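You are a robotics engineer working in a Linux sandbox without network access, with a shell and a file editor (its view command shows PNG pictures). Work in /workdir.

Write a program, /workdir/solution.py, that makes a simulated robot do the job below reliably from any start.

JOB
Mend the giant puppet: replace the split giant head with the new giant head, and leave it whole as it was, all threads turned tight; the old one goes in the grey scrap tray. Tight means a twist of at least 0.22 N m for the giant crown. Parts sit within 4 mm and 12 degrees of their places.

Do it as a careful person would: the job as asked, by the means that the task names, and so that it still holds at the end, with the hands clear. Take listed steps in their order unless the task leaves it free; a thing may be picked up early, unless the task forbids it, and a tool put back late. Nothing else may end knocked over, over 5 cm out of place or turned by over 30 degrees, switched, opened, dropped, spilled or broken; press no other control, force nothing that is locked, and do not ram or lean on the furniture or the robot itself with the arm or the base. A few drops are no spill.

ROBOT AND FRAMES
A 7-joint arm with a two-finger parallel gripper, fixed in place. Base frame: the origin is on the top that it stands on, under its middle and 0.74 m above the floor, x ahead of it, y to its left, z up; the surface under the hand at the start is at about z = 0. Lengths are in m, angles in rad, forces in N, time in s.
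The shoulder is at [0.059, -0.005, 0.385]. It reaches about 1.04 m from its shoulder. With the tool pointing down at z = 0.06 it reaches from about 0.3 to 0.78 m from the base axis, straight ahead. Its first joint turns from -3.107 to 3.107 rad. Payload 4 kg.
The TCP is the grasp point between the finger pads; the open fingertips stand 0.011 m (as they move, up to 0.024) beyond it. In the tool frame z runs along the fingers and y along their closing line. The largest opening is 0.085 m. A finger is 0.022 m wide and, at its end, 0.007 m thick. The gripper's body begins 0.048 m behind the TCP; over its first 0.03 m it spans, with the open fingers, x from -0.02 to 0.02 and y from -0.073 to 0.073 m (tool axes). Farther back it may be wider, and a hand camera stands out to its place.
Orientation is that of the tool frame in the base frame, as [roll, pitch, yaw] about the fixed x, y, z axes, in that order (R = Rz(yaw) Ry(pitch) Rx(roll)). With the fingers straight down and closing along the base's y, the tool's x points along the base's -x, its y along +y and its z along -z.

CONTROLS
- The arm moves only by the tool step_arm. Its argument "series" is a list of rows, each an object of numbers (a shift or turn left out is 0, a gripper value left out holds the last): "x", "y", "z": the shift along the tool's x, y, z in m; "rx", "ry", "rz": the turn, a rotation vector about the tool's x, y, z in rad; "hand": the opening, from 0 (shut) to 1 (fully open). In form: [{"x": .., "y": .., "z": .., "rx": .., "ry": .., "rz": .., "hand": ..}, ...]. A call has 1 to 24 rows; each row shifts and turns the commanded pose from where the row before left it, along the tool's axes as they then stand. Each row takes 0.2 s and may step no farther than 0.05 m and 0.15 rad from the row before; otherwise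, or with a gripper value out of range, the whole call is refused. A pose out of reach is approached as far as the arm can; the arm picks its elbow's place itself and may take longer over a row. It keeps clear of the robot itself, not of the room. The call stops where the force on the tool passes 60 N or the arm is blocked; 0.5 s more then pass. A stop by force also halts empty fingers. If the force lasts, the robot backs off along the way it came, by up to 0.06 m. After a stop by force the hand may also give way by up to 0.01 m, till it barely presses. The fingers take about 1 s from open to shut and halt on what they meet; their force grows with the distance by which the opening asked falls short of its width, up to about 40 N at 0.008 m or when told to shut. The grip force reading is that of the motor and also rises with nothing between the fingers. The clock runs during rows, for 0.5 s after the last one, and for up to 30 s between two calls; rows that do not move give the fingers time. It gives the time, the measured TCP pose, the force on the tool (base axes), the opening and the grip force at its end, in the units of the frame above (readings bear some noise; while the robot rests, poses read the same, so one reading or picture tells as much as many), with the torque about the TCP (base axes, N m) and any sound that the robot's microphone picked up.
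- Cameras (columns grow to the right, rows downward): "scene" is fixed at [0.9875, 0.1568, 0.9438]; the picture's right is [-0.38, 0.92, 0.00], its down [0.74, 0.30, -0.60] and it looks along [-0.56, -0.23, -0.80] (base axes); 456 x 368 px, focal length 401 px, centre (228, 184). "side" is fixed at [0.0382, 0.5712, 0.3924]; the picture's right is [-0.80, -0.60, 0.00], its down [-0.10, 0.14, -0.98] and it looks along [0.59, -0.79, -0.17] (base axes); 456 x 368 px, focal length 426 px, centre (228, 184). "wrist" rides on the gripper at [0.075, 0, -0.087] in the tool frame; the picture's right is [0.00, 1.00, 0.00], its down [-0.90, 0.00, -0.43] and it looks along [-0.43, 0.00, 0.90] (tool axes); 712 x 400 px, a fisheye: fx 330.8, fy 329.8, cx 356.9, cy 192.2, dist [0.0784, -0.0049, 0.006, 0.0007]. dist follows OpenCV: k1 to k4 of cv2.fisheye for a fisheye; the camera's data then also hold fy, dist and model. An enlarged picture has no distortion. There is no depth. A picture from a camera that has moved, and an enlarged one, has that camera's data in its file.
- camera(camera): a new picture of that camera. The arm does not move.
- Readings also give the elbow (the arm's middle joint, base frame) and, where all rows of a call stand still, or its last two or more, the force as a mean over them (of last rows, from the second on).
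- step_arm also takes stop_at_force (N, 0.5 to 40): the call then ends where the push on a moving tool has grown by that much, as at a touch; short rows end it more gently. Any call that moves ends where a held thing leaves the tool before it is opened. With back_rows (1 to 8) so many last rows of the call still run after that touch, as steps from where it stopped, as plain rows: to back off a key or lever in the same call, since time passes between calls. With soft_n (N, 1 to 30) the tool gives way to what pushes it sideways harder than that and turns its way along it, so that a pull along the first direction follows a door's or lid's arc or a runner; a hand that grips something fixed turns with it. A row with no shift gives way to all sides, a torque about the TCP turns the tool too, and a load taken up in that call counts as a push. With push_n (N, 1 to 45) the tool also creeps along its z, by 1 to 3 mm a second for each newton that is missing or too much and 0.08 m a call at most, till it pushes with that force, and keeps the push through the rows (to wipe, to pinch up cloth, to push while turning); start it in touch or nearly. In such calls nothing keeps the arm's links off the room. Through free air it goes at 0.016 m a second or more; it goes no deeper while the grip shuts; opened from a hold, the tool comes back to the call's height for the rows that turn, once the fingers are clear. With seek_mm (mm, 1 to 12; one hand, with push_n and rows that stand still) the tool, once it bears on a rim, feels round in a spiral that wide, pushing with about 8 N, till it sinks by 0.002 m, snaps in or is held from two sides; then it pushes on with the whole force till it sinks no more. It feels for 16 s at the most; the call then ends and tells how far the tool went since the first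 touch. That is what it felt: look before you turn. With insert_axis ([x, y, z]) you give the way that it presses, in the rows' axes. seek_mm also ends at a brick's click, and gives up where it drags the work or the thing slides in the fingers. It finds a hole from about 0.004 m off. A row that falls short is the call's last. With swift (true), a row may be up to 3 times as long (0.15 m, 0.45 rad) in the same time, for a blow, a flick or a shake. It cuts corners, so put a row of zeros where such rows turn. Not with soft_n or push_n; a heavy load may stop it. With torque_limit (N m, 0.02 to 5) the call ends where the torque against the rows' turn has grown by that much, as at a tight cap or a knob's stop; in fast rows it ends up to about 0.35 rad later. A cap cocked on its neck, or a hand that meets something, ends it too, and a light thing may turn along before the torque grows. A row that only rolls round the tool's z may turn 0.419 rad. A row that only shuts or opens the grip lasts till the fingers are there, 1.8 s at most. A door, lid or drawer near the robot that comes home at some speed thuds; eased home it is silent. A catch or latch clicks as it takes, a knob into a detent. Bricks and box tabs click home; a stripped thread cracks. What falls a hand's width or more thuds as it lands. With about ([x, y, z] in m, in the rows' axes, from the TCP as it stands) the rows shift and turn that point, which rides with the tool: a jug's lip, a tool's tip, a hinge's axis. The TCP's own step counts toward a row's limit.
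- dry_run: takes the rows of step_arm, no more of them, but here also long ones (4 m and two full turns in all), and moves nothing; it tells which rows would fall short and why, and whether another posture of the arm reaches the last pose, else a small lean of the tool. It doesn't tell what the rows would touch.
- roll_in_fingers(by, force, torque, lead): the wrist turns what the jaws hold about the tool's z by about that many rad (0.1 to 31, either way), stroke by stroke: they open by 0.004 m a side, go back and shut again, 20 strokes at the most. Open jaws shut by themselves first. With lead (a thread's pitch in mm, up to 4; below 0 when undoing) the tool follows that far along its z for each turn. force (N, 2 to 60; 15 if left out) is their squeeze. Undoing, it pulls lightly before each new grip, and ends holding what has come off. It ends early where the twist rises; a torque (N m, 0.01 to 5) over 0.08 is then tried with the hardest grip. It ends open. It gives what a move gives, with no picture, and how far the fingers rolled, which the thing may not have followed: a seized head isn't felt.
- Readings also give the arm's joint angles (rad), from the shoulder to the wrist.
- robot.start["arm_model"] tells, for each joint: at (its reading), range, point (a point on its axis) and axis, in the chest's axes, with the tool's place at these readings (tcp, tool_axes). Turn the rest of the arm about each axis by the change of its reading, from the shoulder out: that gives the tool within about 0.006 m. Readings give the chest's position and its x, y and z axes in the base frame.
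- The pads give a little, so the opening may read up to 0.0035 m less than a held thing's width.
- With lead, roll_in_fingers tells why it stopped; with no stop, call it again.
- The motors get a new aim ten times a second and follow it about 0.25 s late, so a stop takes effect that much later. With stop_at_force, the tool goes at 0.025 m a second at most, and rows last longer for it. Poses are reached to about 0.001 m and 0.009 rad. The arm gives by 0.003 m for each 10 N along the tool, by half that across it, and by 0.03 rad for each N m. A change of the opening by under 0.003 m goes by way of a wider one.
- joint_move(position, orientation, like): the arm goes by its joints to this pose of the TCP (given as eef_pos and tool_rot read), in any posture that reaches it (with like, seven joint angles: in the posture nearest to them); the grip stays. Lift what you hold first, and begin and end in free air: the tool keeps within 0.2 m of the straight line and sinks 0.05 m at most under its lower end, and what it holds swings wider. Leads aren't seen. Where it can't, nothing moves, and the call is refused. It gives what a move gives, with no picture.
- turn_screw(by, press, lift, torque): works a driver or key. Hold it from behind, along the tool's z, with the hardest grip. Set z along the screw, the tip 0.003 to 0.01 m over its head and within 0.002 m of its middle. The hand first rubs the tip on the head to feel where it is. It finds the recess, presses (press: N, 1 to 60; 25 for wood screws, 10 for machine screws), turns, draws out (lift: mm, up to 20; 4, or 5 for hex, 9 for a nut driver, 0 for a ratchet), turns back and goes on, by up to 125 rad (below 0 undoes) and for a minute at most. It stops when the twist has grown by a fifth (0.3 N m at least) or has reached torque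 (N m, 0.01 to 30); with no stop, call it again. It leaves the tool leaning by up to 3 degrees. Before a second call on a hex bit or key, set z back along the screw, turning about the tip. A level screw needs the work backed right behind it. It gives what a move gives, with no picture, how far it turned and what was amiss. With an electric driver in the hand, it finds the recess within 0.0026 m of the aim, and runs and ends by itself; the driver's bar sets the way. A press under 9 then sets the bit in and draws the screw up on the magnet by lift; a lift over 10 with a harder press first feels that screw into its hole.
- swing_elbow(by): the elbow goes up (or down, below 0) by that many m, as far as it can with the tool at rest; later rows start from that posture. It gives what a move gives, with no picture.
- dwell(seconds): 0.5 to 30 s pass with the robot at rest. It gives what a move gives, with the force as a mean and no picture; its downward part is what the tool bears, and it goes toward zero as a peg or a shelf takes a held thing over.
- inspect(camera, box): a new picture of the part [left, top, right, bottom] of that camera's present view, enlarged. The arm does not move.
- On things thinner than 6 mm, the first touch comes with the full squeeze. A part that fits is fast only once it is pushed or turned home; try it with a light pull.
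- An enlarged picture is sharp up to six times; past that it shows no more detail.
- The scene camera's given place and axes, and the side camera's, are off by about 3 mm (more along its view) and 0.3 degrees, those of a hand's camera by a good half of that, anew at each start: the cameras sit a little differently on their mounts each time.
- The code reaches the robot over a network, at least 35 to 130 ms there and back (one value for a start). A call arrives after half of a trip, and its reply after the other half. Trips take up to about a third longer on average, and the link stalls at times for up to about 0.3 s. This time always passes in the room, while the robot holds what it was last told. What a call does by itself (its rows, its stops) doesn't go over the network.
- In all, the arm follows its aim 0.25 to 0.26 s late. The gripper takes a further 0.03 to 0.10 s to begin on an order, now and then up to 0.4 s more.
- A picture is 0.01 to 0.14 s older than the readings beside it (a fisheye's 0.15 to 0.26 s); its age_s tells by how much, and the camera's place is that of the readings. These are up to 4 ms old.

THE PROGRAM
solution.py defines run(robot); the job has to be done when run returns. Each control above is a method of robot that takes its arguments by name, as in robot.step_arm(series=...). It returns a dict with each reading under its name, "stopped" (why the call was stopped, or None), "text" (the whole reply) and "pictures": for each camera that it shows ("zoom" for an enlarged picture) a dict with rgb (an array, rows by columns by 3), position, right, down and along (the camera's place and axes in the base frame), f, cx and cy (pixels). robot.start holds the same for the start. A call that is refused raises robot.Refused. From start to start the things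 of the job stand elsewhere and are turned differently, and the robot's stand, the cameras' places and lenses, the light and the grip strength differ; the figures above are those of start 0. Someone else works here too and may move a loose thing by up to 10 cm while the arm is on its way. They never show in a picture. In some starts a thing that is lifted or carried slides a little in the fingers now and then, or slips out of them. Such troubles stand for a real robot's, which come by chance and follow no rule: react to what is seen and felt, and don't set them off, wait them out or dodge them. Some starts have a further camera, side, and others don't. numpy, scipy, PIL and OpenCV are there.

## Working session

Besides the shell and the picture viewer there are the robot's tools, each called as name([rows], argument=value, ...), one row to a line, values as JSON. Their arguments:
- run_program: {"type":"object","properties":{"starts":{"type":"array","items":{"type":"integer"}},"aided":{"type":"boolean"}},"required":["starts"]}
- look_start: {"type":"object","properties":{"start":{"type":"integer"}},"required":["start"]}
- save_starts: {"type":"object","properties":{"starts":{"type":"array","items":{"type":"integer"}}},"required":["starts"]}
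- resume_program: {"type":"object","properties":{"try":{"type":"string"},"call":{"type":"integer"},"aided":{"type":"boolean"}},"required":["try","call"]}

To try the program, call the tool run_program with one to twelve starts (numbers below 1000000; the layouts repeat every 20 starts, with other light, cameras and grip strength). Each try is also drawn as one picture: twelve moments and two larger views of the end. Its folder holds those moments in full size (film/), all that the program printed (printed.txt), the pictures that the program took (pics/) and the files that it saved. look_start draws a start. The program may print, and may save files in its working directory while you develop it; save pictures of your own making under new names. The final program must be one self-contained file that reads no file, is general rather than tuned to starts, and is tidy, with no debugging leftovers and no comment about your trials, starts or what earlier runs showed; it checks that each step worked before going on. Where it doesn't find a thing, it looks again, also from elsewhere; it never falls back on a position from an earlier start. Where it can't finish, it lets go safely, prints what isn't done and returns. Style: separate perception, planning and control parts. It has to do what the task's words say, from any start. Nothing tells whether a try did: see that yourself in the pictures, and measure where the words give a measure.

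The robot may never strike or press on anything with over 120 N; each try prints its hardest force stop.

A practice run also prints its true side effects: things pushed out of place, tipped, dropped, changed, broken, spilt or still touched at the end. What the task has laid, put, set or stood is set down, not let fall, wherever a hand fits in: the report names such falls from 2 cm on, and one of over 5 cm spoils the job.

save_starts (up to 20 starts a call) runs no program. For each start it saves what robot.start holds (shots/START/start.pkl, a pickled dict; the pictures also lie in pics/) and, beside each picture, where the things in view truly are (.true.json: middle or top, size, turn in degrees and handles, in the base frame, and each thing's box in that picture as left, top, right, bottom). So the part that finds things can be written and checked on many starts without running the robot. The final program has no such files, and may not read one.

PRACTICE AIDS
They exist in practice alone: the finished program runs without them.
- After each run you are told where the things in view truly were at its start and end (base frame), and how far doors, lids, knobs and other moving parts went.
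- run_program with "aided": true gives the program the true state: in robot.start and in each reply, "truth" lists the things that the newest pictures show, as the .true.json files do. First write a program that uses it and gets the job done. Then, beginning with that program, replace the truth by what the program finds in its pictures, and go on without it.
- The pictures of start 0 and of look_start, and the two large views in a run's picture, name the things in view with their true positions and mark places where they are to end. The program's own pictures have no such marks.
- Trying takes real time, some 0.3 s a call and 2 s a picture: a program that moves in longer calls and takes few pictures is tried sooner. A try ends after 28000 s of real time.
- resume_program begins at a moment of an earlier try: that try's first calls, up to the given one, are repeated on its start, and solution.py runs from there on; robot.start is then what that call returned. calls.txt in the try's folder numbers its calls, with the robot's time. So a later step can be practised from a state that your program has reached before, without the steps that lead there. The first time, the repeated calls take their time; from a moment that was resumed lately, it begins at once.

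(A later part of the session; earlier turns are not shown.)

```bash
cd /workdir; ls; ls runs | tail -20; cat runs/014_start0/log.txt | tail -80
```

```text
dev
pics
runs
shots
solution.py
start0
011_start15
011_start16
011_start17
011_start2
011_start3
011_start4
011_start6
011_start7
011_start8
012_start0
012_start11
012_start13
012_start14
012_start18
012_start19
012_start24
012_start9
013_start0
014_start0
014_start3
      #95 [0.4934, -0.1462, 0.2126] F [3.3, 2.3, 1.0] T 0.02 w 0.0432 stopped in row 3: the force on the tool changed by as much as was asked; the commanded pose now lies on the row's line, as far along as the tool got
      #106 [0.4943, -0.1452, 0.2127] F [1.5, 1.1, -1.0] T -0.01 w 0.0426 stopped in row 3: the force on the tool changed by as much as was asked; the commanded pose now lies on the row's line, as far along as the tool got
      #117 [0.4934, -0.1461, 0.2121] F [2.2, 1.4, 0.2] T -0.01 w 0.0428 stopped in row 3: the force on the tool changed by as much as was asked; the commanded pose now lies on the row's line, as far along as the tool got
     - check_hold(crown)  [ 491.6 -147.9  193.7] tilt 1 err [-0.5 -1.3 -0.3] truetilt 0 q 0.95 0.44 cpu 0.7
   > lift(crown) #131 t=173
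     - check_hold(crown)  [ 491.6 -148.   204.1] tilt 1 err [-0.5 -0.3  0.1] truetilt 0 q 0.94 0.40 cpu 0.7
   < lift(crown)  [ 491.6 -148.   204.1] tilt 1 err [-0.5 -0.3  0.1] truetilt 0  cpu 0.7
   > set_aside(crown) #135 t=176
     - choose(crown) twist 1.20 lean 0.00 -> [620. -20.   0.] tilt 0.00 [ 491.6 -148.   204.1] tilt 1 err [-0.5 -0.3  0.1] truetilt 0  cpu 0.1
     > lower(crown) #138 t=184
       - check_hold(crown)  [619.7 -20.5  19. ] tilt 1 err [-1.3 -0.3  0. ] truetilt 1 q 0.95 0.98 cpu 0.7
        #143 [0.6204, -0.0214, 0.0259] F [0.4, -0.2, 1.0] T -0.02 w 0.0426 stopped in row 8: the force on the tool changed by as much as was asked; the commanded pose now lies on the row's line, as far along as the tool got
     < lower(crown)  [619.1 -21.3  -0.2] tilt 0 err [-1.  -0.3 -0.2] truetilt 0  cpu 0.7
   < set_aside(crown)  [619.1 -21.3  -0.2] tilt 0 err [-1.  -0.3 -0.2] truetilt 0  cpu 0.9
   - look_on_post(split head) True [ 492.8 -147.9  111.4] tilt 1 err [-0.5 -0.5 -0.6] truetilt 0 dyaw -0 q 0.46 0.86 cpu 2.2
 > scrap_old_head() #149 t=196
   > overview(tray) #149 t=196
     - pick_out(tray) True [ 746.2 -198.4   -0. ] tilt 0 err [ 2.2 -0.4] q 0.94 0.99 cpu 0.3
     - pick_out(new head) True [433.   15.8  -0. ] tilt 0 err [ 0.9  0.5 -0. ] truetilt 0 dyaw -8 q 0.90 0.98 cpu 3.1
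     - pick_out(crown) True [619.5 -19.8  -0. ] tilt 0 err [-0.5  1.2 -0. ] truetilt 0 q 0.30 0.92 cpu 0.6
   < overview(tray)  [ 746.2 -198.4   -0. ] tilt 0 err [ 2.2 -0.4]  cpu 4.8
   > grasp(split head) #152 t=202
     - choose(split head) twist -1.41 lean 0.15 -> [ 748.2 -198.8    4. ] tilt 0.00 [ 492.8 -147.9  111.4] tilt 1 err [-0.5 -0.5 -0.6] truetilt 0 dyaw -0  cpu 1.8
     - observe(split head) True [ 492.5 -148.3  112.5] tilt 1 err [-0.7 -0.4  0.4] truetilt 0 dyaw -0 q 0.83 0.82 cpu 0.8
     - choose(split head) twist -1.41 lean 0.15 -> [ 748.2 -198.7    4. ] tilt 0.00 [ 492.5 -148.3  112.5] tilt 1 err [-0.7 -0.4  0.4] truetilt 0 dyaw -0  cpu 1.4
   < grasp(split head)  [ 492.5 -148.3  112.5] tilt 1 err [-0.7 -0.4  0.4] truetilt 0 dyaw -0  cpu 5.2
   > lift(split head) #167 t=226
     - check_hold(split head)  [ 492.6 -146.9  205. ] tilt 1 err [-0.7 -0.3  0.9] truetilt 0 dyaw 0 q 0.83 0.85 cpu 0.6
   < lift(split head)  [ 492.6 -146.9  205. ] tilt 1 err [-0.7 -0.3  0.9] truetilt 0 dyaw 0  cpu 0.6
     - pick_out(tray) True [ 742.8 -198.9   -0. ] tilt 0 err [-1.2 -0.9] q 0.73 0.98 cpu 0.6
   - observe(tray) True [ 744.1 -198.1    0. ] tilt 0 err [ 0.1 -0.1] q 0.92 0.99 cpu 1.5
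   > lower(split head) #176 t=241
     - check_hold(split head)  [ 746.1 -197.7   53.7] tilt 0 err [-0.8  0.1  0.7] truetilt 1 dyaw -0 q 0.75 0.99 cpu 0.6
      #181 [0.7499, -0.1985, 0.0648] F [-0.6, 0.0, 0.8] T -0.01 w 0.0512 stopped in row 9: the force on the tool changed by as much as was asked; the commanded pose now lies on the row's line, as far along as the tool got
   < lower(split head)  [ 748.9 -198.4    4.7] tilt 0 err [-1.3  0.3  0.6] truetilt 0 dyaw -0  cpu 0.7
     - pick_out(split head) True [ 748.8 -198.3    4. ] tilt 0 err [-1.3  0.4 -0. ] truetilt 0 dyaw -0 q 0.79 1.00 cpu 2.6
   - observe(split head) True [ 748.9 -198.3    4.1] tilt 0 err [-1.3  0.3  0.1] truetilt 0 dyaw 0 q 0.81 1.00 cpu 3.3
 > mount_new_head() #186 t=252
   > overview(new head) #186 t=252
     - pick_out(tray) True [ 746.2 -198.7   -0. ] tilt 0 err [ 2.2 -0.7] q 0.82 0.99 cpu 0.3
     - pick_out(split head) True [ 750.6 -199.     4. ] tilt 0 err [ 0.5 -0.2 -0. ] truetilt 0 dyaw -1 q 0.78 1.00 cpu 2.8
     - pick_out(new head) True [432.5  15.2  -0. ] tilt 0 err [ 0.1 -0.4 -0. ] truetilt 0 dyaw -2 q 0.88 0.98 cpu 2.9
     - pick_out(crown) True [620.4 -20.5   0. ] tilt 0 err [0.4 0.5 0. ] truetilt 0 q 0.38 0.98 cpu 0.6
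   < overview(new head)  [432.5  15.2  -0. ] tilt 0 err [ 0.1 -0.4 -0. ] truetilt 0 dyaw -2  cpu 7.2
   > grasp(new head) #189 t=261
     - choose(new head) twist -1.01 lean 0.00 -> [ 492.5 -146.9  112. ] tilt 0.00 [432.5  15.2  -0. ] tilt 0 err [ 0.1 -0.4 -0. ] truetilt 0 dyaw -2  cpu 0.3
       - pick_out(new head) True [494.6  26.5   0. ] tilt 0 err [0.1 0.9 0. ] truetilt 0 dyaw 1 q 0.89 0.97 cpu 4.9
     - observe(new head) True [494.7  26.3   0.3] tilt 0 err [0.2 0.7 0.3] truetilt 0 dyaw -0 q 0.96 0.98 cpu 5.8
     - choose(new head) twist -1.02 lean 0.00 -> [ 492.5 -146.9  112. ] tilt 0.00 [494.7  26.3   0.3] tilt 0 err [0.2 0.7 0.3] truetilt 0 dyaw -0  cpu 0.3
       - pick_out(new head) True [494.4  26.6  -0.1] tilt 0 err [ 0.   1.1 -0.1] truetilt 0 dyaw -1 q 0.94 0.98 cpu 2.2
     - observe(new head) True [494.4  26.5  -0.1] tilt 0 err [-0.1  0.9 -0.1] truetilt 0 dyaw 0 q 0.96 0.98 cpu 3.1
     - choose(new head) twist -1.01 lean 0.00 -> [ 492.5 -146.9  112. ] tilt 0.00 [494.4  26.5  -0.1] tilt 0 err [-0.1  0.9 -0.1] truetilt 0 dyaw 0  cpu 0.3
   < grasp(new head)  [494.4  26.5  -0.1] tilt 0 err [-0.1  0.9 -0.1] truetilt 0 dyaw 0  cpu 10.9
   > lift(new head) #210 t=298
     - check_hold(new head)  [494.2  27.5  11.9] tilt 1 err [-0.3  0.5 -0.1] truetilt 0 dyaw -0 q 0.88 0.99 cpu 0.7
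   < lift(new head)  [494.2  27.5  11.9] tilt 1 err [-0.3  0.5 -0.1] truetilt 0 dyaw -0  cpu 0.7
   > slide_down_post(new head) #214 t=300
     - check_hold(new head)  [ 491.8 -148.4  212.3] tilt 1 err [-0.4  0.3  1.3] truetilt 1 dyaw -0 q 0.92 0.98 cpu 0.8
     - check_hold(new head)  [ 492.5 -146.8  202.4] tilt 0 err [0.  0.3 0.4] truetilt 0 dyaw 0 q 0.94 0.98 cpu 0.8
     - check_hold(new head)  [ 493.4 -146.9  183.2] tilt 0 err [-0.   0.3  1.2] truetilt 0 dyaw 0 q 0.94 0.93 cpu 0.8
     - check_hold(new head)  [ 492.1 -146.   183.2] tilt 1 err [ 0.  -0.   1.2] truetilt 1 dyaw -0 q 0.93 0.93 cpu 0.7
     - check_hold(new head)  [ 491.7 -146.7  183.5] tilt 0 err [-0.5  0.4  0.5] truetilt 0 dyaw 0 q 0.94 0.93 cpu 0.7
      #245 [0.4932, -0.1462, 0.1725] F [-0.6, -0.1, 1.3] T -0.01 w 0.0511 stopped in row 2: the force on the tool changed by as much as was asked; the commanded pose now lies on the row's line, as far along as the tool got
     - check_hold(new head)  [ 493.2 -147.5  112.9] tilt 0 err [-0.2 -0.1  0.9] truetilt 0 dyaw 0 q 0.94 0.72 cpu 0.9
   < slide_down_post(new head)  [ 493.2 -147.5  112.9] tilt 0 err [-0.2 -0.1  0.9] truetilt 0 dyaw 0  cpu 4.7
   - observe(new head) True [ 492.6 -147.9  112.7] tilt 0 err [-0.7 -0.4  0.7] truetilt 0 dyaw 0 q 0.94 0.83 cpu 0.7
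 > screw_on_crown() #253 t=337
   > overview(crown) #253 t=337
     - pick_out(tray) True [ 746.4 -198.5   -0. ] tilt 0 err [ 2.4 -0.5] q 0.81 0.99 cpu 0.3
     - pick_out(split head) True [ 750.5 -198.7    4. ] tilt 0 err [ 0.4  0.1 -0. ] truetilt 0 dyaw -2 q 0.64 0.95 cpu 2.7
     - pick_out(crown) True [620.6 -20.8   0. ] tilt 0 err [0.6 0.2 0. ] truetilt 0 q 0.39 0.98 cpu 0.5
   < overview(crown)  [620.6 -20.8   0. ] tilt 0 err [0.6 0.2 0. ] truetilt 0  cpu 4.0
   > grasp(crown) #256 t=343
     - choose(crown) None [620.6 -20.8   0. ] tilt 0 err [0.6 0.2 0. ] truetilt 0  cpu 0.2
   < grasp(crown)  [620.6 -20.8   0. ] tilt 0 err [0.6 0.2 0. ] truetilt 0  cpu 0.2
   > grasp(crown) #257 t=348
     - choose(crown) None [620.6 -20.8   0. ] tilt 0 err [0.6 0.2 0. ] truetilt 0  cpu 0.1
   < grasp(crown)  [620.6 -20.8   0. ] tilt 0 err [0.6 0.2 0. ] truetilt 0  cpu 0.2
PRINT Not done: screwing the crown on (the crown lies where the hand cannot get at it).
END clock 351.7 calls 260 cpu 59.392679269 min elbow 0.4755 offset [-2.3  1.1  2.1]
```

```bash
cd /workdir; sed -n 1,520p dev/main.py
```

```text
"""Mend the giant puppet: crown off, split head into the tray, new head on, crown screwed tight.

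Perception fits painted shape models to pictures of the wrist camera. Planning chooses grips,
places and paths over a height map of the table. Control turns base-frame poses into arm calls.
The job at the end strings them together and checks every step.
"""
from collections import namedtuple
from functools import lru_cache

import cv2
import numpy as np
from scipy.spatial.transform import Rotation


class Mishap(Exception):
    """A step went wrong and is worth another try."""


class Impossible(Exception):
    """A step can't be done as things stand."""


# ======================================================================================
# Geometry
# ======================================================================================

MM = 0.001
UP = np.array([0.0, 0.0, 1.0])


def norm(v):
    return np.linalg.norm(v, axis=-1)


def wrap(angle):
    return (angle + np.pi) % (2 * np.pi) - np.pi


def level(angle):
    return np.array([np.cos(angle), np.sin(angle), 0.0])


def bearing(v):
    return np.arctan2(v[1], v[0])


def turn(rotvec):
    return Rotation.from_rotvec(rotvec).as_matrix()


def rotvec(R):
    return Rotation.from_matrix(R).as_rotvec()


class Pose:
    """A rigid placement. Call it to map points; multiply two to chain them."""

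    def __init__(self, p, R=np.eye(3)):
        self.p, self.R = np.array(p, float), R

    def __call__(self, points):
        return np.asarray(points) @ self.R.T + self.p

    def __mul__(self, other):
        return Pose(self(other.p), self.R @ other.R)

    def inverse(self):
        return Pose(-self.p @ self.R, self.R.T)

    def raised(self, dz):
        return Pose(self.p + dz * UP, self.R)

    def backed(self, distance):
        return Pose(self.p - distance * self.R[:, 2], self.R)

    def turned(self, vector, about):
        R = turn(vector)
        return Pose(about + R @ (self.p - about), R @ self.R)

    @property
    def tilt(self):
        return np.arccos(np.clip(self.R[2, 2], -1, 1))


def hand_pose(p, yaw, lean=0.0):
    """Fingers down, the camera toward yaw; a positive lean points the fingers that way too."""
    return Pose(p, turn(yaw * UP) @ np.diag([1.0, -1.0, -1.0]) @ turn([0, lean, 0]))


def hand_yaw(hand):
    return np.arctan2(hand.R[0, 1], -hand.R[1, 1])


# ======================================================================================
# Perception: models of the things (mm; z along their axis, x toward the nose)
# ======================================================================================

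TABLE, GOLD, RED, BLACK, GREEN, WHITE, BROWN, BLUE, GREY, BORE, NOTHING = range(11)

# Heights on the puppet (m): where head and crown sit, and the tips of the post and its stud.
HEAD_SEAT, CROWN_SEAT, POST_TOP, THREAD_START, STUD_TOP = 0.112, 0.184, 0.180, 0.188, 0.198
PLATE_TOP, TRAY_FLOOR = 0.019, 0.004
PITCH = 0.001


def lathe(step, profile, flutes=0, depth=0.0):
    """Rows of (point, normal, paint) on a turned surface; profile holds (radius, z, paint)."""
    pieces = []
    for (r0, z0, _), (r1, z1, paint) in zip(profile, profile[1:]):
        length = np.hypot(r1 - r0, z1 - z0)
        count = int(length / step) + 1
        grid = np.meshgrid((np.arange(count) + 0.5) / count, np.arange(0, 2 * np.pi, step / max(r0, r1)))
        t, a = (g.ravel() for g in grid)
        r = (r0 + (r1 - r0) * t) * (1 - depth * (1 - abs(np.sin(flutes * a / 2))))
        out, up, one = (z1 - z0) / length, (r0 - r1) / length, np.ones_like(a)
        pieces.append(np.c_[r * np.cos(a), r * np.sin(a), z0 + (z1 - z0) * t,
                            out * np.cos(a), out * np.sin(a), up * one, paint * one])
    return np.vstack(pieces)


def egg(step, centre, radii, paint, pitch=0.0):
    count = int(14 * max(radii) * np.median(radii) / step ** 2) + 8
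    z = 1 - (2 * np.arange(count) + 1) / count
    a = np.arange(count) * np.pi * (3 - 5 ** 0.5)
    ball = np.c_[np.sqrt(1 - z * z) * np.cos(a), np.sqrt(1 - z * z) * np.sin(a), z]
    R, normals = turn([0, np.radians(pitch), 0]), ball / radii
    return np.c_[(ball * radii) @ R.T + centre, (normals / norm(normals)[:, None]) @ R.T, np.full(count, paint)]


def block(step, corner, opposite, paint=NOTHING):
    low, high = np.minimum(corner, opposite), np.maximum(corner, opposite)
    faces = []
    for axis in range(3):
        for side, place in ((-1, low[axis]), (1, high[axis])):
            ticks = [np.linspace(a, b, int((b - a) / step) + 2) for a, b in zip(low, high)]
            ticks[axis] = [place]
            points = np.stack(np.meshgrid(*ticks), -1).reshape(-1, 3)
            faces.append(np.c_[points, np.tile(np.r_[side * np.eye(3)[axis], paint], (len(points), 1))])
    return np.vstack(faces)


def head_surface(step):
    ring = lathe(step / 1.06, [(20.3, 57.5, GOLD), (23.1, 60, GOLD), (23.1, 61.9, GREEN), (25.8, 68.3, GOLD),
                               (24.4, 72, GOLD), (0, 72, GOLD)], flutes=16, depth=0.05)
    ring[:, :2] *= 1.055, 0.95
    parts = [ring,
             lathe(step, [(0, 0, RED), (13.6, 0, RED), (12.9, 11, RED), (13.4, 22, RED)]),  # neck
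             egg(step, (0.1, 0, 43.1), (24.1, 21, 27.5), RED),                              # face
             egg(step, (8.8, 0, 27.5), (14.2, 13.5, 11.2), RED),                            # chin
             egg(step, (-7.2, 0, 44.2), (22.1, 21.4, 24.3), BLACK),                         # hair
             egg(step, (26.5, 0, 44.2), (11.5, 4.9, 4.4), RED, pitch=52),                   # nose
             egg(step, (31.9, 0, 37.8), (5.5, 5.6, 5.7), RED),
             egg(step, (21.5, 0, 27.3), (3.5, 10, 3.5), BLACK),                             # mouth
             egg(step, (24.8, 0, 27), (2, 9, 1.8), WHITE)]
    for side in (-1, 1):
        parts += [egg(step, (-3.3, 22 * side, 46.8), (7.3, 3.3, 12.2), GOLD),               # ear
                  egg(step, (18, 9.2 * side, 45.2), (5.7, 6.2, 5.7), BLACK),                # eye
                  egg(step, (21.5, 9.8 * side, 45.2), (3, 4.2, 4), WHITE)]
    outside = np.vstack(parts)
    bore = block(step, (-6, -6, 0), (6, 6, 72), BORE) * [1, 1, 1, -1, -1, -1, 1]
    return np.vstack([outside[abs(outside[:, :2]).max(1) > 6], bore[bore[:, 5] == 0]])


def crown_surface(step):
    return lathe(step, [(3, 8, BORE), (3, 0, BORE), (20.5, 0, GOLD), (21, 5.3, GOLD), (21, 8.3, GREEN),
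                        (21.7, 12.9, GOLD), (17.8, 15.9, GOLD), (17.6, 18, GOLD), (18.5, 24.2, BLACK),
                        (16.5, 28.1, BLACK), (10.5, 35.3, GOLD), (6, 39, GOLD), (6.6, 43.2, GOLD),
                        (3, 47.3, GOLD), (0, 48, GOLD)])


def body_surface(step):
    parts = [block(step, (-51.6, -61.5, 0), (51.6, 61.5, 19), BROWN),
             lathe(step, [(37, 19, BLUE), (31, 35, BLUE), (24, 55, BLUE), (24, 60, GOLD), (25, 88, BLACK),
                          (19, 102, BLACK), (20, 105, GOLD), (12, 112, GOLD), (0, 112, GOLD)]),
             block(step, (-6, -6, 112), (6, 6, 179), TABLE),
             lathe(step, [(3, 179, GOLD), (3, 198, GOLD), (0, 198, GOLD)])]
    for side in (-1, 1):
        parts += [block(step, (-11, 62 * side, 0), (11, 82 * side, 5), WHITE),
                  egg(step, (0, 38 * side, 86), (9, 17, 10), RED)]
    return np.vstack(parts)


def puppet_surface(step):
    head, crown = head_surface(step), crown_surface(step)
    head[:, 2] += HEAD_SEAT / MM
    crown[:, 2] += CROWN_SEAT / MM
    return np.vstack([body_surface(step), head, crown])


def tray_surface(step):
    parts = [block(step, (-85, -70, 0), (85, 70, 4), GREY)]
    for side in (-1, 1):
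        parts += [block(step, (-85, 63 * side, 0), (85, 70 * side, 35), GREY),
                  block(step, (78 * side, -70, 0), (85 * side, 70, 35), GREY)]
    return np.vstack(parts)


class Shape:
    """A painted surface, a ball that holds it, its telling paints and the ways it can rest."""

    def __init__(self, surface, centre, radius, paints, rests):
        self.surface, self.paints = surface, list(paints)
        self.centre, self.radius = np.array(centre) * MM, radius * MM
        self.rests = [Rotation.from_euler('ZYZ', [yaw, tilt, spin], degrees=True).as_matrix()
                      for tilt, yaws, spins in rests for yaw in yaws for spin in spins]

    @lru_cache(None)
    def cloud(self, grade):
        """Points, normals and paints, about 2 ** (grade / 2) mm apart."""
        rows = self.surface(2 ** (grade / 2))
        return (rows[:, :3] * MM).astype(np.float32), rows[:, 3:6].astype(np.float32), rows[:, 6].astype(np.uint8)

    @property
    def points(self):
        return self.cloud(3)[0]

    def resting(self, R, place, floor):
        """The pose with these axes whose centre is over place and whose lowest point is on floor."""
        return Pose(np.r_[place[:2] - (R @ self.centre)[:2], floor - (self.points @ R[2]).min()], R)


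ROUND = range(0, 360, 15)
HEAD = Shape(head_surface, (2, 0, 38), 44, (GOLD, RED), [(0, ROUND, [0]), (180, ROUND, [0]), (85, ROUND, ROUND[::2])])
CROWN = Shape(crown_surface, (0, 0, 20), 31, (GOLD,), [(0, [0], [0]), (104, ROUND, [0]), (123, ROUND, [0])])
BODY = Shape(body_surface, (0, 0, 70), 130, (BROWN,), [])
PUPPET = Shape(puppet_surface, (0, 0, 90), 145, (BROWN,), [(0, ROUND, [0])])
TRAY = Shape(tray_surface, (0, 0, 17), 112, (GREY,), [(0, range(0, 180, 10), [0])])


@lru_cache(None)
def gripper_blocks(opening):
    """Point sets in the tool frame that enclose palm and fingers at an opening (whole mm)."""
    half, tip = opening / 2, 25 - 14 * (opening / 85) ** 3
    corners = [((-20, -45, -110), (20, 45, -56))]
    for side in (-1, 1):
        corners += [((-11.5, side * half, tip - 40), (11.5, side * (half + 9), tip)),
                    ((-9, side * (half + 4), tip - 45), (9, side * (half + 16), tip - 5)),
                    ((-18, side * (half + 3), tip - 110), (18, side * (half + 29), tip - 40))]
    return [block(9, *pair)[:, :3] * MM for pair in corners]


@lru_cache(None)
def hand_points(opening):
    """Points on the whole hand with its camera and wrist, in the tool frame."""
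    housing = [block(14, (36, -18, -125), (97, 18, -84)), block(14, (36, -46, -172), (80, 46, -144)),
               block(14, (-56, -18, -126), (-30, 18, -85)),
               lathe(14, [(40, -104, NOTHING), (40, -220, NOTHING), (50, -270, NOTHING), (55, -360, NOTHING)])]
    return np.vstack(gripper_blocks(opening) + [np.vstack(housing)[:, :3] * MM])


# ======================================================================================
# Perception: pictures
# ======================================================================================

# Mean and spread of each paint's redness, blueness and lightness, relative to the table.
TONES = np.array([[(0.00, 0.00, -0.15), (0.025, 0.05, 0.40)],
                  [(0.00, -0.34, -0.40), (0.04, 0.13, 0.55)],
                  [(0.70, 0.30, -1.00), (0.20, 0.16, 0.45)],
                  [(0.02, 0.30, -1.25), (0.05, 0.18, 0.30)],
                  [(-0.35, 0.00, -0.55), (0.14, 0.20, 0.50)],
                  [(0.00, 0.43, 0.05), (0.045, 0.10, 0.40)],
                  [(0.20, 0.24, -0.93), (0.04, 0.07, 0.30)],
                  [(-0.12, 0.75, -0.55), (0.12, 0.22, 0.45)],
                  [(-0.105, 0.40, -0.40), (0.03, 0.06, 0.40)],
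                  [(0.05, -0.45, -1.45), (0.09, 0.40, 0.40)]], np.float32)

# How far a pixel of the first look also speaks for the second paint (shade, glints, patterns).
LOOKALIKES = {(BORE, GOLD): 0.5, (BORE, BLACK): 0.5, (BLACK, BORE): 0.7, (RED, BORE): 0.4, (GOLD, BORE): 0.4,
              (WHITE, BLUE): 0.7, (BLUE, GREY): 0.5, (WHITE, GREY): 0.2, (BROWN, RED): 0.3}


def tones(rgb):
    r, g, b = np.moveaxis(np.log(np.asarray(rgb, np.float32) + 6), -1, 0)
    return np.stack([r - g + 0.28 * (b - g), b - g, g], -1)


def paint_odds(tone):
    """For each pixel, how likely each paint is."""
    misfit = (((tone[..., None, :] - TONES[:, 0]) / TONES[:, 1]) ** 2).sum(-1)
    likelihood = (1 + misfit / 8) ** -5.5 / TONES[:, 1].prod(1) ** 0.7
    share = np.eye(NOTHING, dtype=np.float32)
    for pair, amount in LOOKALIKES.items():
        share[pair] = amount
    return likelihood / likelihood.sum(-1, keepdims=True) @ share


def table_tone(rgb, earlier=None):
    """The tone of the wooden top. Its hue stays as in an earlier picture; the exposure doesn't."""
    tone = tones(cv2.resize(rgb, None, fx=0.25, fy=0.25, interpolation=cv2.INTER_AREA)).reshape(-1, 3)
    guess = np.median(tone[tone[:, 1] < np.percentile(tone[:, 1], 30)], 0) if earlier is None else earlier
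    wood = np.median(tone[np.argsort(norm((tone - guess)[:, :2]))[:len(tone) // 6]], 0)
    return wood if earlier is None else np.float32([*earlier[:2], wood[2]])


class Picture:
    """Pixels and their camera, pinhole or fisheye."""

    def __init__(self, data, shift):
        self.rgb = data['rgb'].astype(np.float32)
        self.size = np.array(self.rgb.shape[1::-1])
        self.pose = Pose(data['position'] + shift, np.column_stack([data['right'], data['down'], data['along']]))
        self.f = np.array([data['f'], data.get('fy', data['f'])])
        self.centre = np.array([data['cx'], data['cy']]) - 0.5
        self.lens = [*data['dist'][::-1], 1] if data.get('model') == 'fisheye' else None

    def project(self, points):
        q = (points - self.pose.p) @ self.pose.R
        if self.lens is None:
            return self.centre + self.f * q[..., :2] / np.maximum(q[..., 2:], 1e-6)
        r = np.maximum(norm(q[..., :2]), 1e-9)
        angle = np.arctan2(r, q[..., 2])
        return self.centre + self.f * q[..., :2] * (angle * np.polyval(self.lens, angle ** 2) / r)[..., None]

    def ray(self, pixel):
        q = (np.asarray(pixel, float) - self.centre) / self.f
        if self.lens is not None:
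            angle = r = max(norm(q), 1e-9)
            for _ in range(8):
                angle = r / np.polyval(self.lens, angle ** 2)
            q = q * np.tan(angle) / r
        return self.pose.R @ np.r_[q, 1]

    def sample(self, points, f):
        """Colours toward a grid of points as a camera of focal length f would see them."""
        pixels = self.project(points).astype(np.float32)
        rgb = cv2.GaussianBlur(self.rgb, (0, 0), 0.4 * self.f[0] / f) if self.f[0] > 1.3 * f else self.rgb
        inside = ((pixels >= 0) & (pixels <= self.size - 1)).all(-1)
        return cv2.remap(rgb, pixels, None, cv2.INTER_LINEAR, borderMode=cv2.BORDER_REPLICATE), inside

    def silhouette(self, points, margin=0.0):
        """The mask of the convex outline of some points, widened by a margin (m)."""
        mask = np.zeros(self.rgb.shape[:2], np.uint8)
        points = points[(points - self.pose.p) @ self.pose.R[:, 2] > 0]
        if len(points):
            hull = cv2.convexHull(np.rint(self.project(points)).astype(np.int32))
            cv2.fillConvexPoly(mask, hull, 1)
            cv2.polylines(mask, [hull], True, 1, 1 + int(2 * margin * self.f[0] / norm(points - self.pose.p).mean()))
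        return mask > 0

    def read(self, mask, points, outside):
        """The values of a mask where the points show."""
        pixels = self.project(points).astype(np.float32)
        return cv2.remap(mask.astype(np.uint8), pixels, None, cv2.INTER_NEAREST, borderValue=outside)


class Shot:
    """A wide picture, perhaps an enlarged part of it, the table's tone and the pixels that are hidden."""

    def __init__(self, wide, table, hidden, zoom=None):
        self.wide, self.table, self.hidden, self.zoom = wide, table, hidden, zoom
        self.odds = paint_odds(tones(cv2.GaussianBlur(wide.rgb, (0, 0), 0.8)) - table)


class Window:
    """A square pinhole view of the space around a point, cut from a shot."""

    def __init__(self, shot, target, radius, size):
        eye = shot.wide.pose
        distance = norm(target - eye.p)
        along = (target - eye.p) / distance
        right = np.cross(eye.R[:, 1], along)
        right /= norm(right)
        self.pose = Pose(eye.p, np.column_stack([right, np.cross(along, right), along]))
        self.size, self.pixel = size, 2 * radius / size
        self.f, self.middle = distance / self.pixel, (size - 1) / 2
        points = self.lift(np.dstack(np.meshgrid(range(size), range(size))), 1.0)
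        self.rgb, inside = shot.wide.sample(points, self.f)
        self.valid = inside & (shot.wide.read(shot.hidden, points, 1) == 0)
        if shot.zoom:
            rgb, inside = shot.zoom.sample(points, self.f)
            if inside.any():
                self.rgb[inside] = rgb[inside] * self.rgb[inside].mean() / rgb[inside].mean()
        self.tone = tones(self.rgb) - shot.table
        self.odds = paint_odds(self.tone)

    def project(self, points):
        q = (points - self.pose.p) @ self.pose.R
        return self.middle + self.f * q[..., :2] / q[..., 2:]

    def lift(self, pixels, depth):
        flat = (pixels - self.middle) / self.f
        return self.pose(np.concatenate([flat, np.ones_like(flat[..., :1])], -1) * depth)

    def render(self, shape, pose):
        """The paint and the depth that each pixel would show."""
        points, normals, paints = shape.cloud(int(np.floor(2 * np.log2(0.71 * self.pixel / MM))))
        seen = self.pose.inverse() * pose
        facing = np.flatnonzero(np.einsum('ij,ij->i', normals, seen.inverse().p.astype(np.float32) - points) > 0)
        q = points[facing] @ seen.R.T.astype(np.float32) + seen.p.astype(np.float32)
        u, v = np.rint(self.middle + self.f * q[:, :2] / np.maximum(q[:, 2:], 1e-3)).astype(np.int64).T
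        inside = (u >= 0) & (u < self.size) & (v >= 0) & (v < self.size) & (q[:, 2] > 0)
        nearest = np.full(self.size ** 2, 900000 * 16 + NOTHING)
        np.minimum.at(nearest, (v * self.size + u)[inside], ((q[:, 2] * 1e5).astype(np.int64) * 16 + paints[facing])[inside])
        depth, paint = np.divmod(nearest.reshape(self.size, self.size), 16)
        return paint.astype(np.uint8), depth * 1e-5

    def borders(self, shape, pose):
        """Where the model's paints meet: rows of point, outward picture normal, paint within, paint without."""
        paint, depth = self.render(shape, pose)
        paint = cv2.medianBlur(paint, 3)
        rows = [np.zeros((0, 7))]
        for k in np.unique(paint[paint != NOTHING]):
            region = (paint == k).astype(np.float32)
            soft = cv2.GaussianBlur(region, (0, 0), 1.3)
            slope = np.dstack([cv2.Sobel(soft, -1, 1, 0), cv2.Sobel(soft, -1, 0, 1)]) / 8
            v, u = np.nonzero((region > cv2.erode(region, None)) & (norm(slope) > 0.12) & (depth < 9))
            steep = norm(slope[v, u])[:, None]
            normal = -slope[v, u] / steep
            pixels = np.c_[u, v] + normal * np.clip((soft[v, u, None] - 0.5) / steep, 0, 1)
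            u_out, v_out = np.clip(np.rint(pixels + 1.5 * normal), 0, self.size - 1).astype(int).T
            other, drop = paint[v_out, u_out], depth[v_out, u_out] - depth[v, u]
            pixels -= 0.3 * normal * (drop > 0.003)[:, None]    # drawn points swell an outline a little
            found = np.c_[self.lift(pixels, depth[v, u, None]), normal, np.full(len(u), k), other]
            rows.append(found[(other != k) & (drop > -0.003)])
        return np.vstack(rows)

    def evidence(self, borders, steps):
        """How well each border fits the picture at each of the steps (half pixels) along its normal."""
        span = np.arange(steps[0] - 3, steps[-1] + 3.1, 0.5)
        pixels = (self.project(borders[:, :3])[:, None] + borders[:, None, 3:5] * span[:, None]).astype(np.float32)
        tone = cv2.remap(self.tone, pixels, None, cv2.INTER_LINEAR)
        valid = cv2.remap(self.valid.astype(np.float32), pixels, None, cv2.INTER_LINEAR) > 0.99
        u, v = np.moveaxis(np.clip(np.rint(pixels), 0, self.size - 1).astype(int), -1, 0)
        within, without = borders[:, 5:6].astype(int), borders[:, 6:7].astype(int)
        inner = self.odds[v, u, within]
        outer = np.where(without == NOTHING, 1 - inner, self.odds[v, u, without % NOTHING])

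        def at(values, shift):
            return values[:, 6 + shift:6 + shift + len(steps)]

        contrast = norm((at(tone, 1) - at(tone, -1)) * (2.0, 1.5, 1.0)) ** 2
        paints = (0.1 + np.maximum(at(inner, -3), at(inner, -6))) * (0.1 + np.maximum(at(outer, 3), at(outer, 6)))
        return contrast / (contrast.max(1, keepdims=True) + 0.0025) * paints * (at(valid, -3) & at(valid, 3))


# ======================================================================================
# Perception: fitting models to pictures
# ======================================================================================

Match = namedtuple('Match', 'pose quality alone')

# How far a first guess may be off: along (m) and about (rad) the base axes.
FREE = (0.006, 0.006, 0.006, 0.15, 0.15, 0.15)
STANDING = (0.01, 0.01, 0.0005, 0.001, 0.001, 0.2)
LYING = (0.01, 0.01, 0.004, 0.15, 0.15, 0.2)
SHIFTED = (0.006, 0.006, 0.006, 0.0001, 0.0001, 0.0001)


def refine(window, shape, pose, slack, reach):
    """Moves a pose till the model's borders lie on those of the picture, from up to reach pixels away."""
    start, prior = pose, np.diag(1 / np.square(slack))
    steps = np.arange(-reach, reach + 0.1, 0.5)
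    for blur in np.maximum(reach * 0.6 * 0.55 ** np.arange(3), 1.2):
        centre, borders = pose(shape.centre), window.borders(shape, pose)
        if not len(borders):
            break
        evidence = window.evidence(borders, steps)
        q, normal = (borders[:, :3] - window.pose.p) @ window.pose.R, borders[:, 3:5]
        pull = (np.c_[normal, -(normal * q[:, :2]).sum(1) / q[:, 2]] * window.f / q[:, 2:]) @ window.pose.R.T
        J = np.c_[pull, np.cross(borders[:, :3] - centre, pull)]
        so_far, change = np.r_[centre - start(shape.centre), rotvec(pose.R @ start.R.T)], np.zeros(6)
        for sigma in np.geomspace(blur, max(blur / 2.5, 0.8), 12):
            near = evidence * np.exp(-0.5 * ((steps - (J @ change)[:, None]) / sigma) ** 2)
            mass = near.sum(1) + 1e-9
            weight = mass / (mass + 0.3) / (4 * sigma ** 2 + 16)
            change = np.linalg.solve(J.T @ (J * weight[:, None]) + prior, J.T @ (weight * (near @ steps) / mass) - prior @ so_far)
        pose = pose.turned(change[3:], centre)
        pose.p += change[:3]
    return pose


def rim(paint):
    body = (paint != NOTHING).astype(np.uint8)
    return cv2.dilate(body, np.ones((7, 7))) > cv2.dilate(body, np.ones((3, 3)))


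def judge(window, shape, pose):
    """How well all the paints agree (quality), and how little of the like is left over around it (alone)."""
    paint, _ = window.render(shape, pose)
    around = rim(paint) & window.valid
    if (window.valid & (paint != NOTHING)).sum() < 0.5 * (paint != NOTHING).sum() or not around.any():
        return Match(pose, 0.0, 0.0)
    logs, weights = [np.log(0.01)], [1e-6]
    for k in np.unique(paint[paint != NOTHING]):
        core = (cv2.erode((paint == k).astype(np.uint8), None) > 0) & window.valid
        if core.any():
            logs.append(np.log(0.02 + window.odds[core, k].mean()))
            weights.append(core.sum() ** 0.7)
    alone = 1 - min(window.odds[around][:, list({GOLD, RED, *shape.paints})].sum(-1).mean(), 1)
    return Match(pose, np.exp(np.average(logs, weights=weights)), alone)


def track(shot, shape, guess, slack, fine=True):
    """The match of a shape that is within about a centimetre of a guess."""
    window = Window(shot, guess(shape.centre), 1.35 * shape.radius, 100)
    pose = refine(window, shape, guess, slack, 8)
    if fine:
        close = Window(shot, pose(shape.centre), 1.2 * shape.radius, min(int(2.4 * shape.radius / 0.000501), 240))
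        pose = refine(close, shape, pose, slack, 5)
    return judge(window, shape, pose)


def search(shot, shape, place, floor, rests=None):
    """The best match of a shape that rests on floor within about its radius of place, in any way."""
    target = np.r_[place[:2], floor + shape.centre[2]]
    window, pad = Window(shot, target, 1.9 * shape.radius, 72), 14
    gain = [(2 * window.odds[..., k] - 0.8) * window.valid for k in range(NOTHING)]
    stray = window.odds[..., list({GOLD, RED, *shape.paints})].sum(-1) * window.valid
    guesses = []
    for R in rests or shape.rests:
        pose = shape.resting(R, target, floor)
        paint = window.render(shape, pose)[0][pad:-pad, pad:-pad]
        score = -cv2.matchTemplate(stray, rim(paint).astype(np.float32), cv2.TM_CCORR)
        for k in np.unique(paint[paint != NOTHING]):
            score += cv2.matchTemplate(gain[k], (paint == k).astype(np.float32), cv2.TM_CCORR)
        _, best, _, corner = cv2.minMaxLoc(score)
        centre, eye = pose(shape.centre), window.pose.p
        ray = window.lift(window.project(centre) + np.subtract(corner, pad), 1.0) - eye
        guesses.append((best, Pose(pose.p + eye + ray * (centre[2] - eye[2]) / ray[2] - centre, R)))
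    guesses.sort(key=lambda guess: -guess[0])
```

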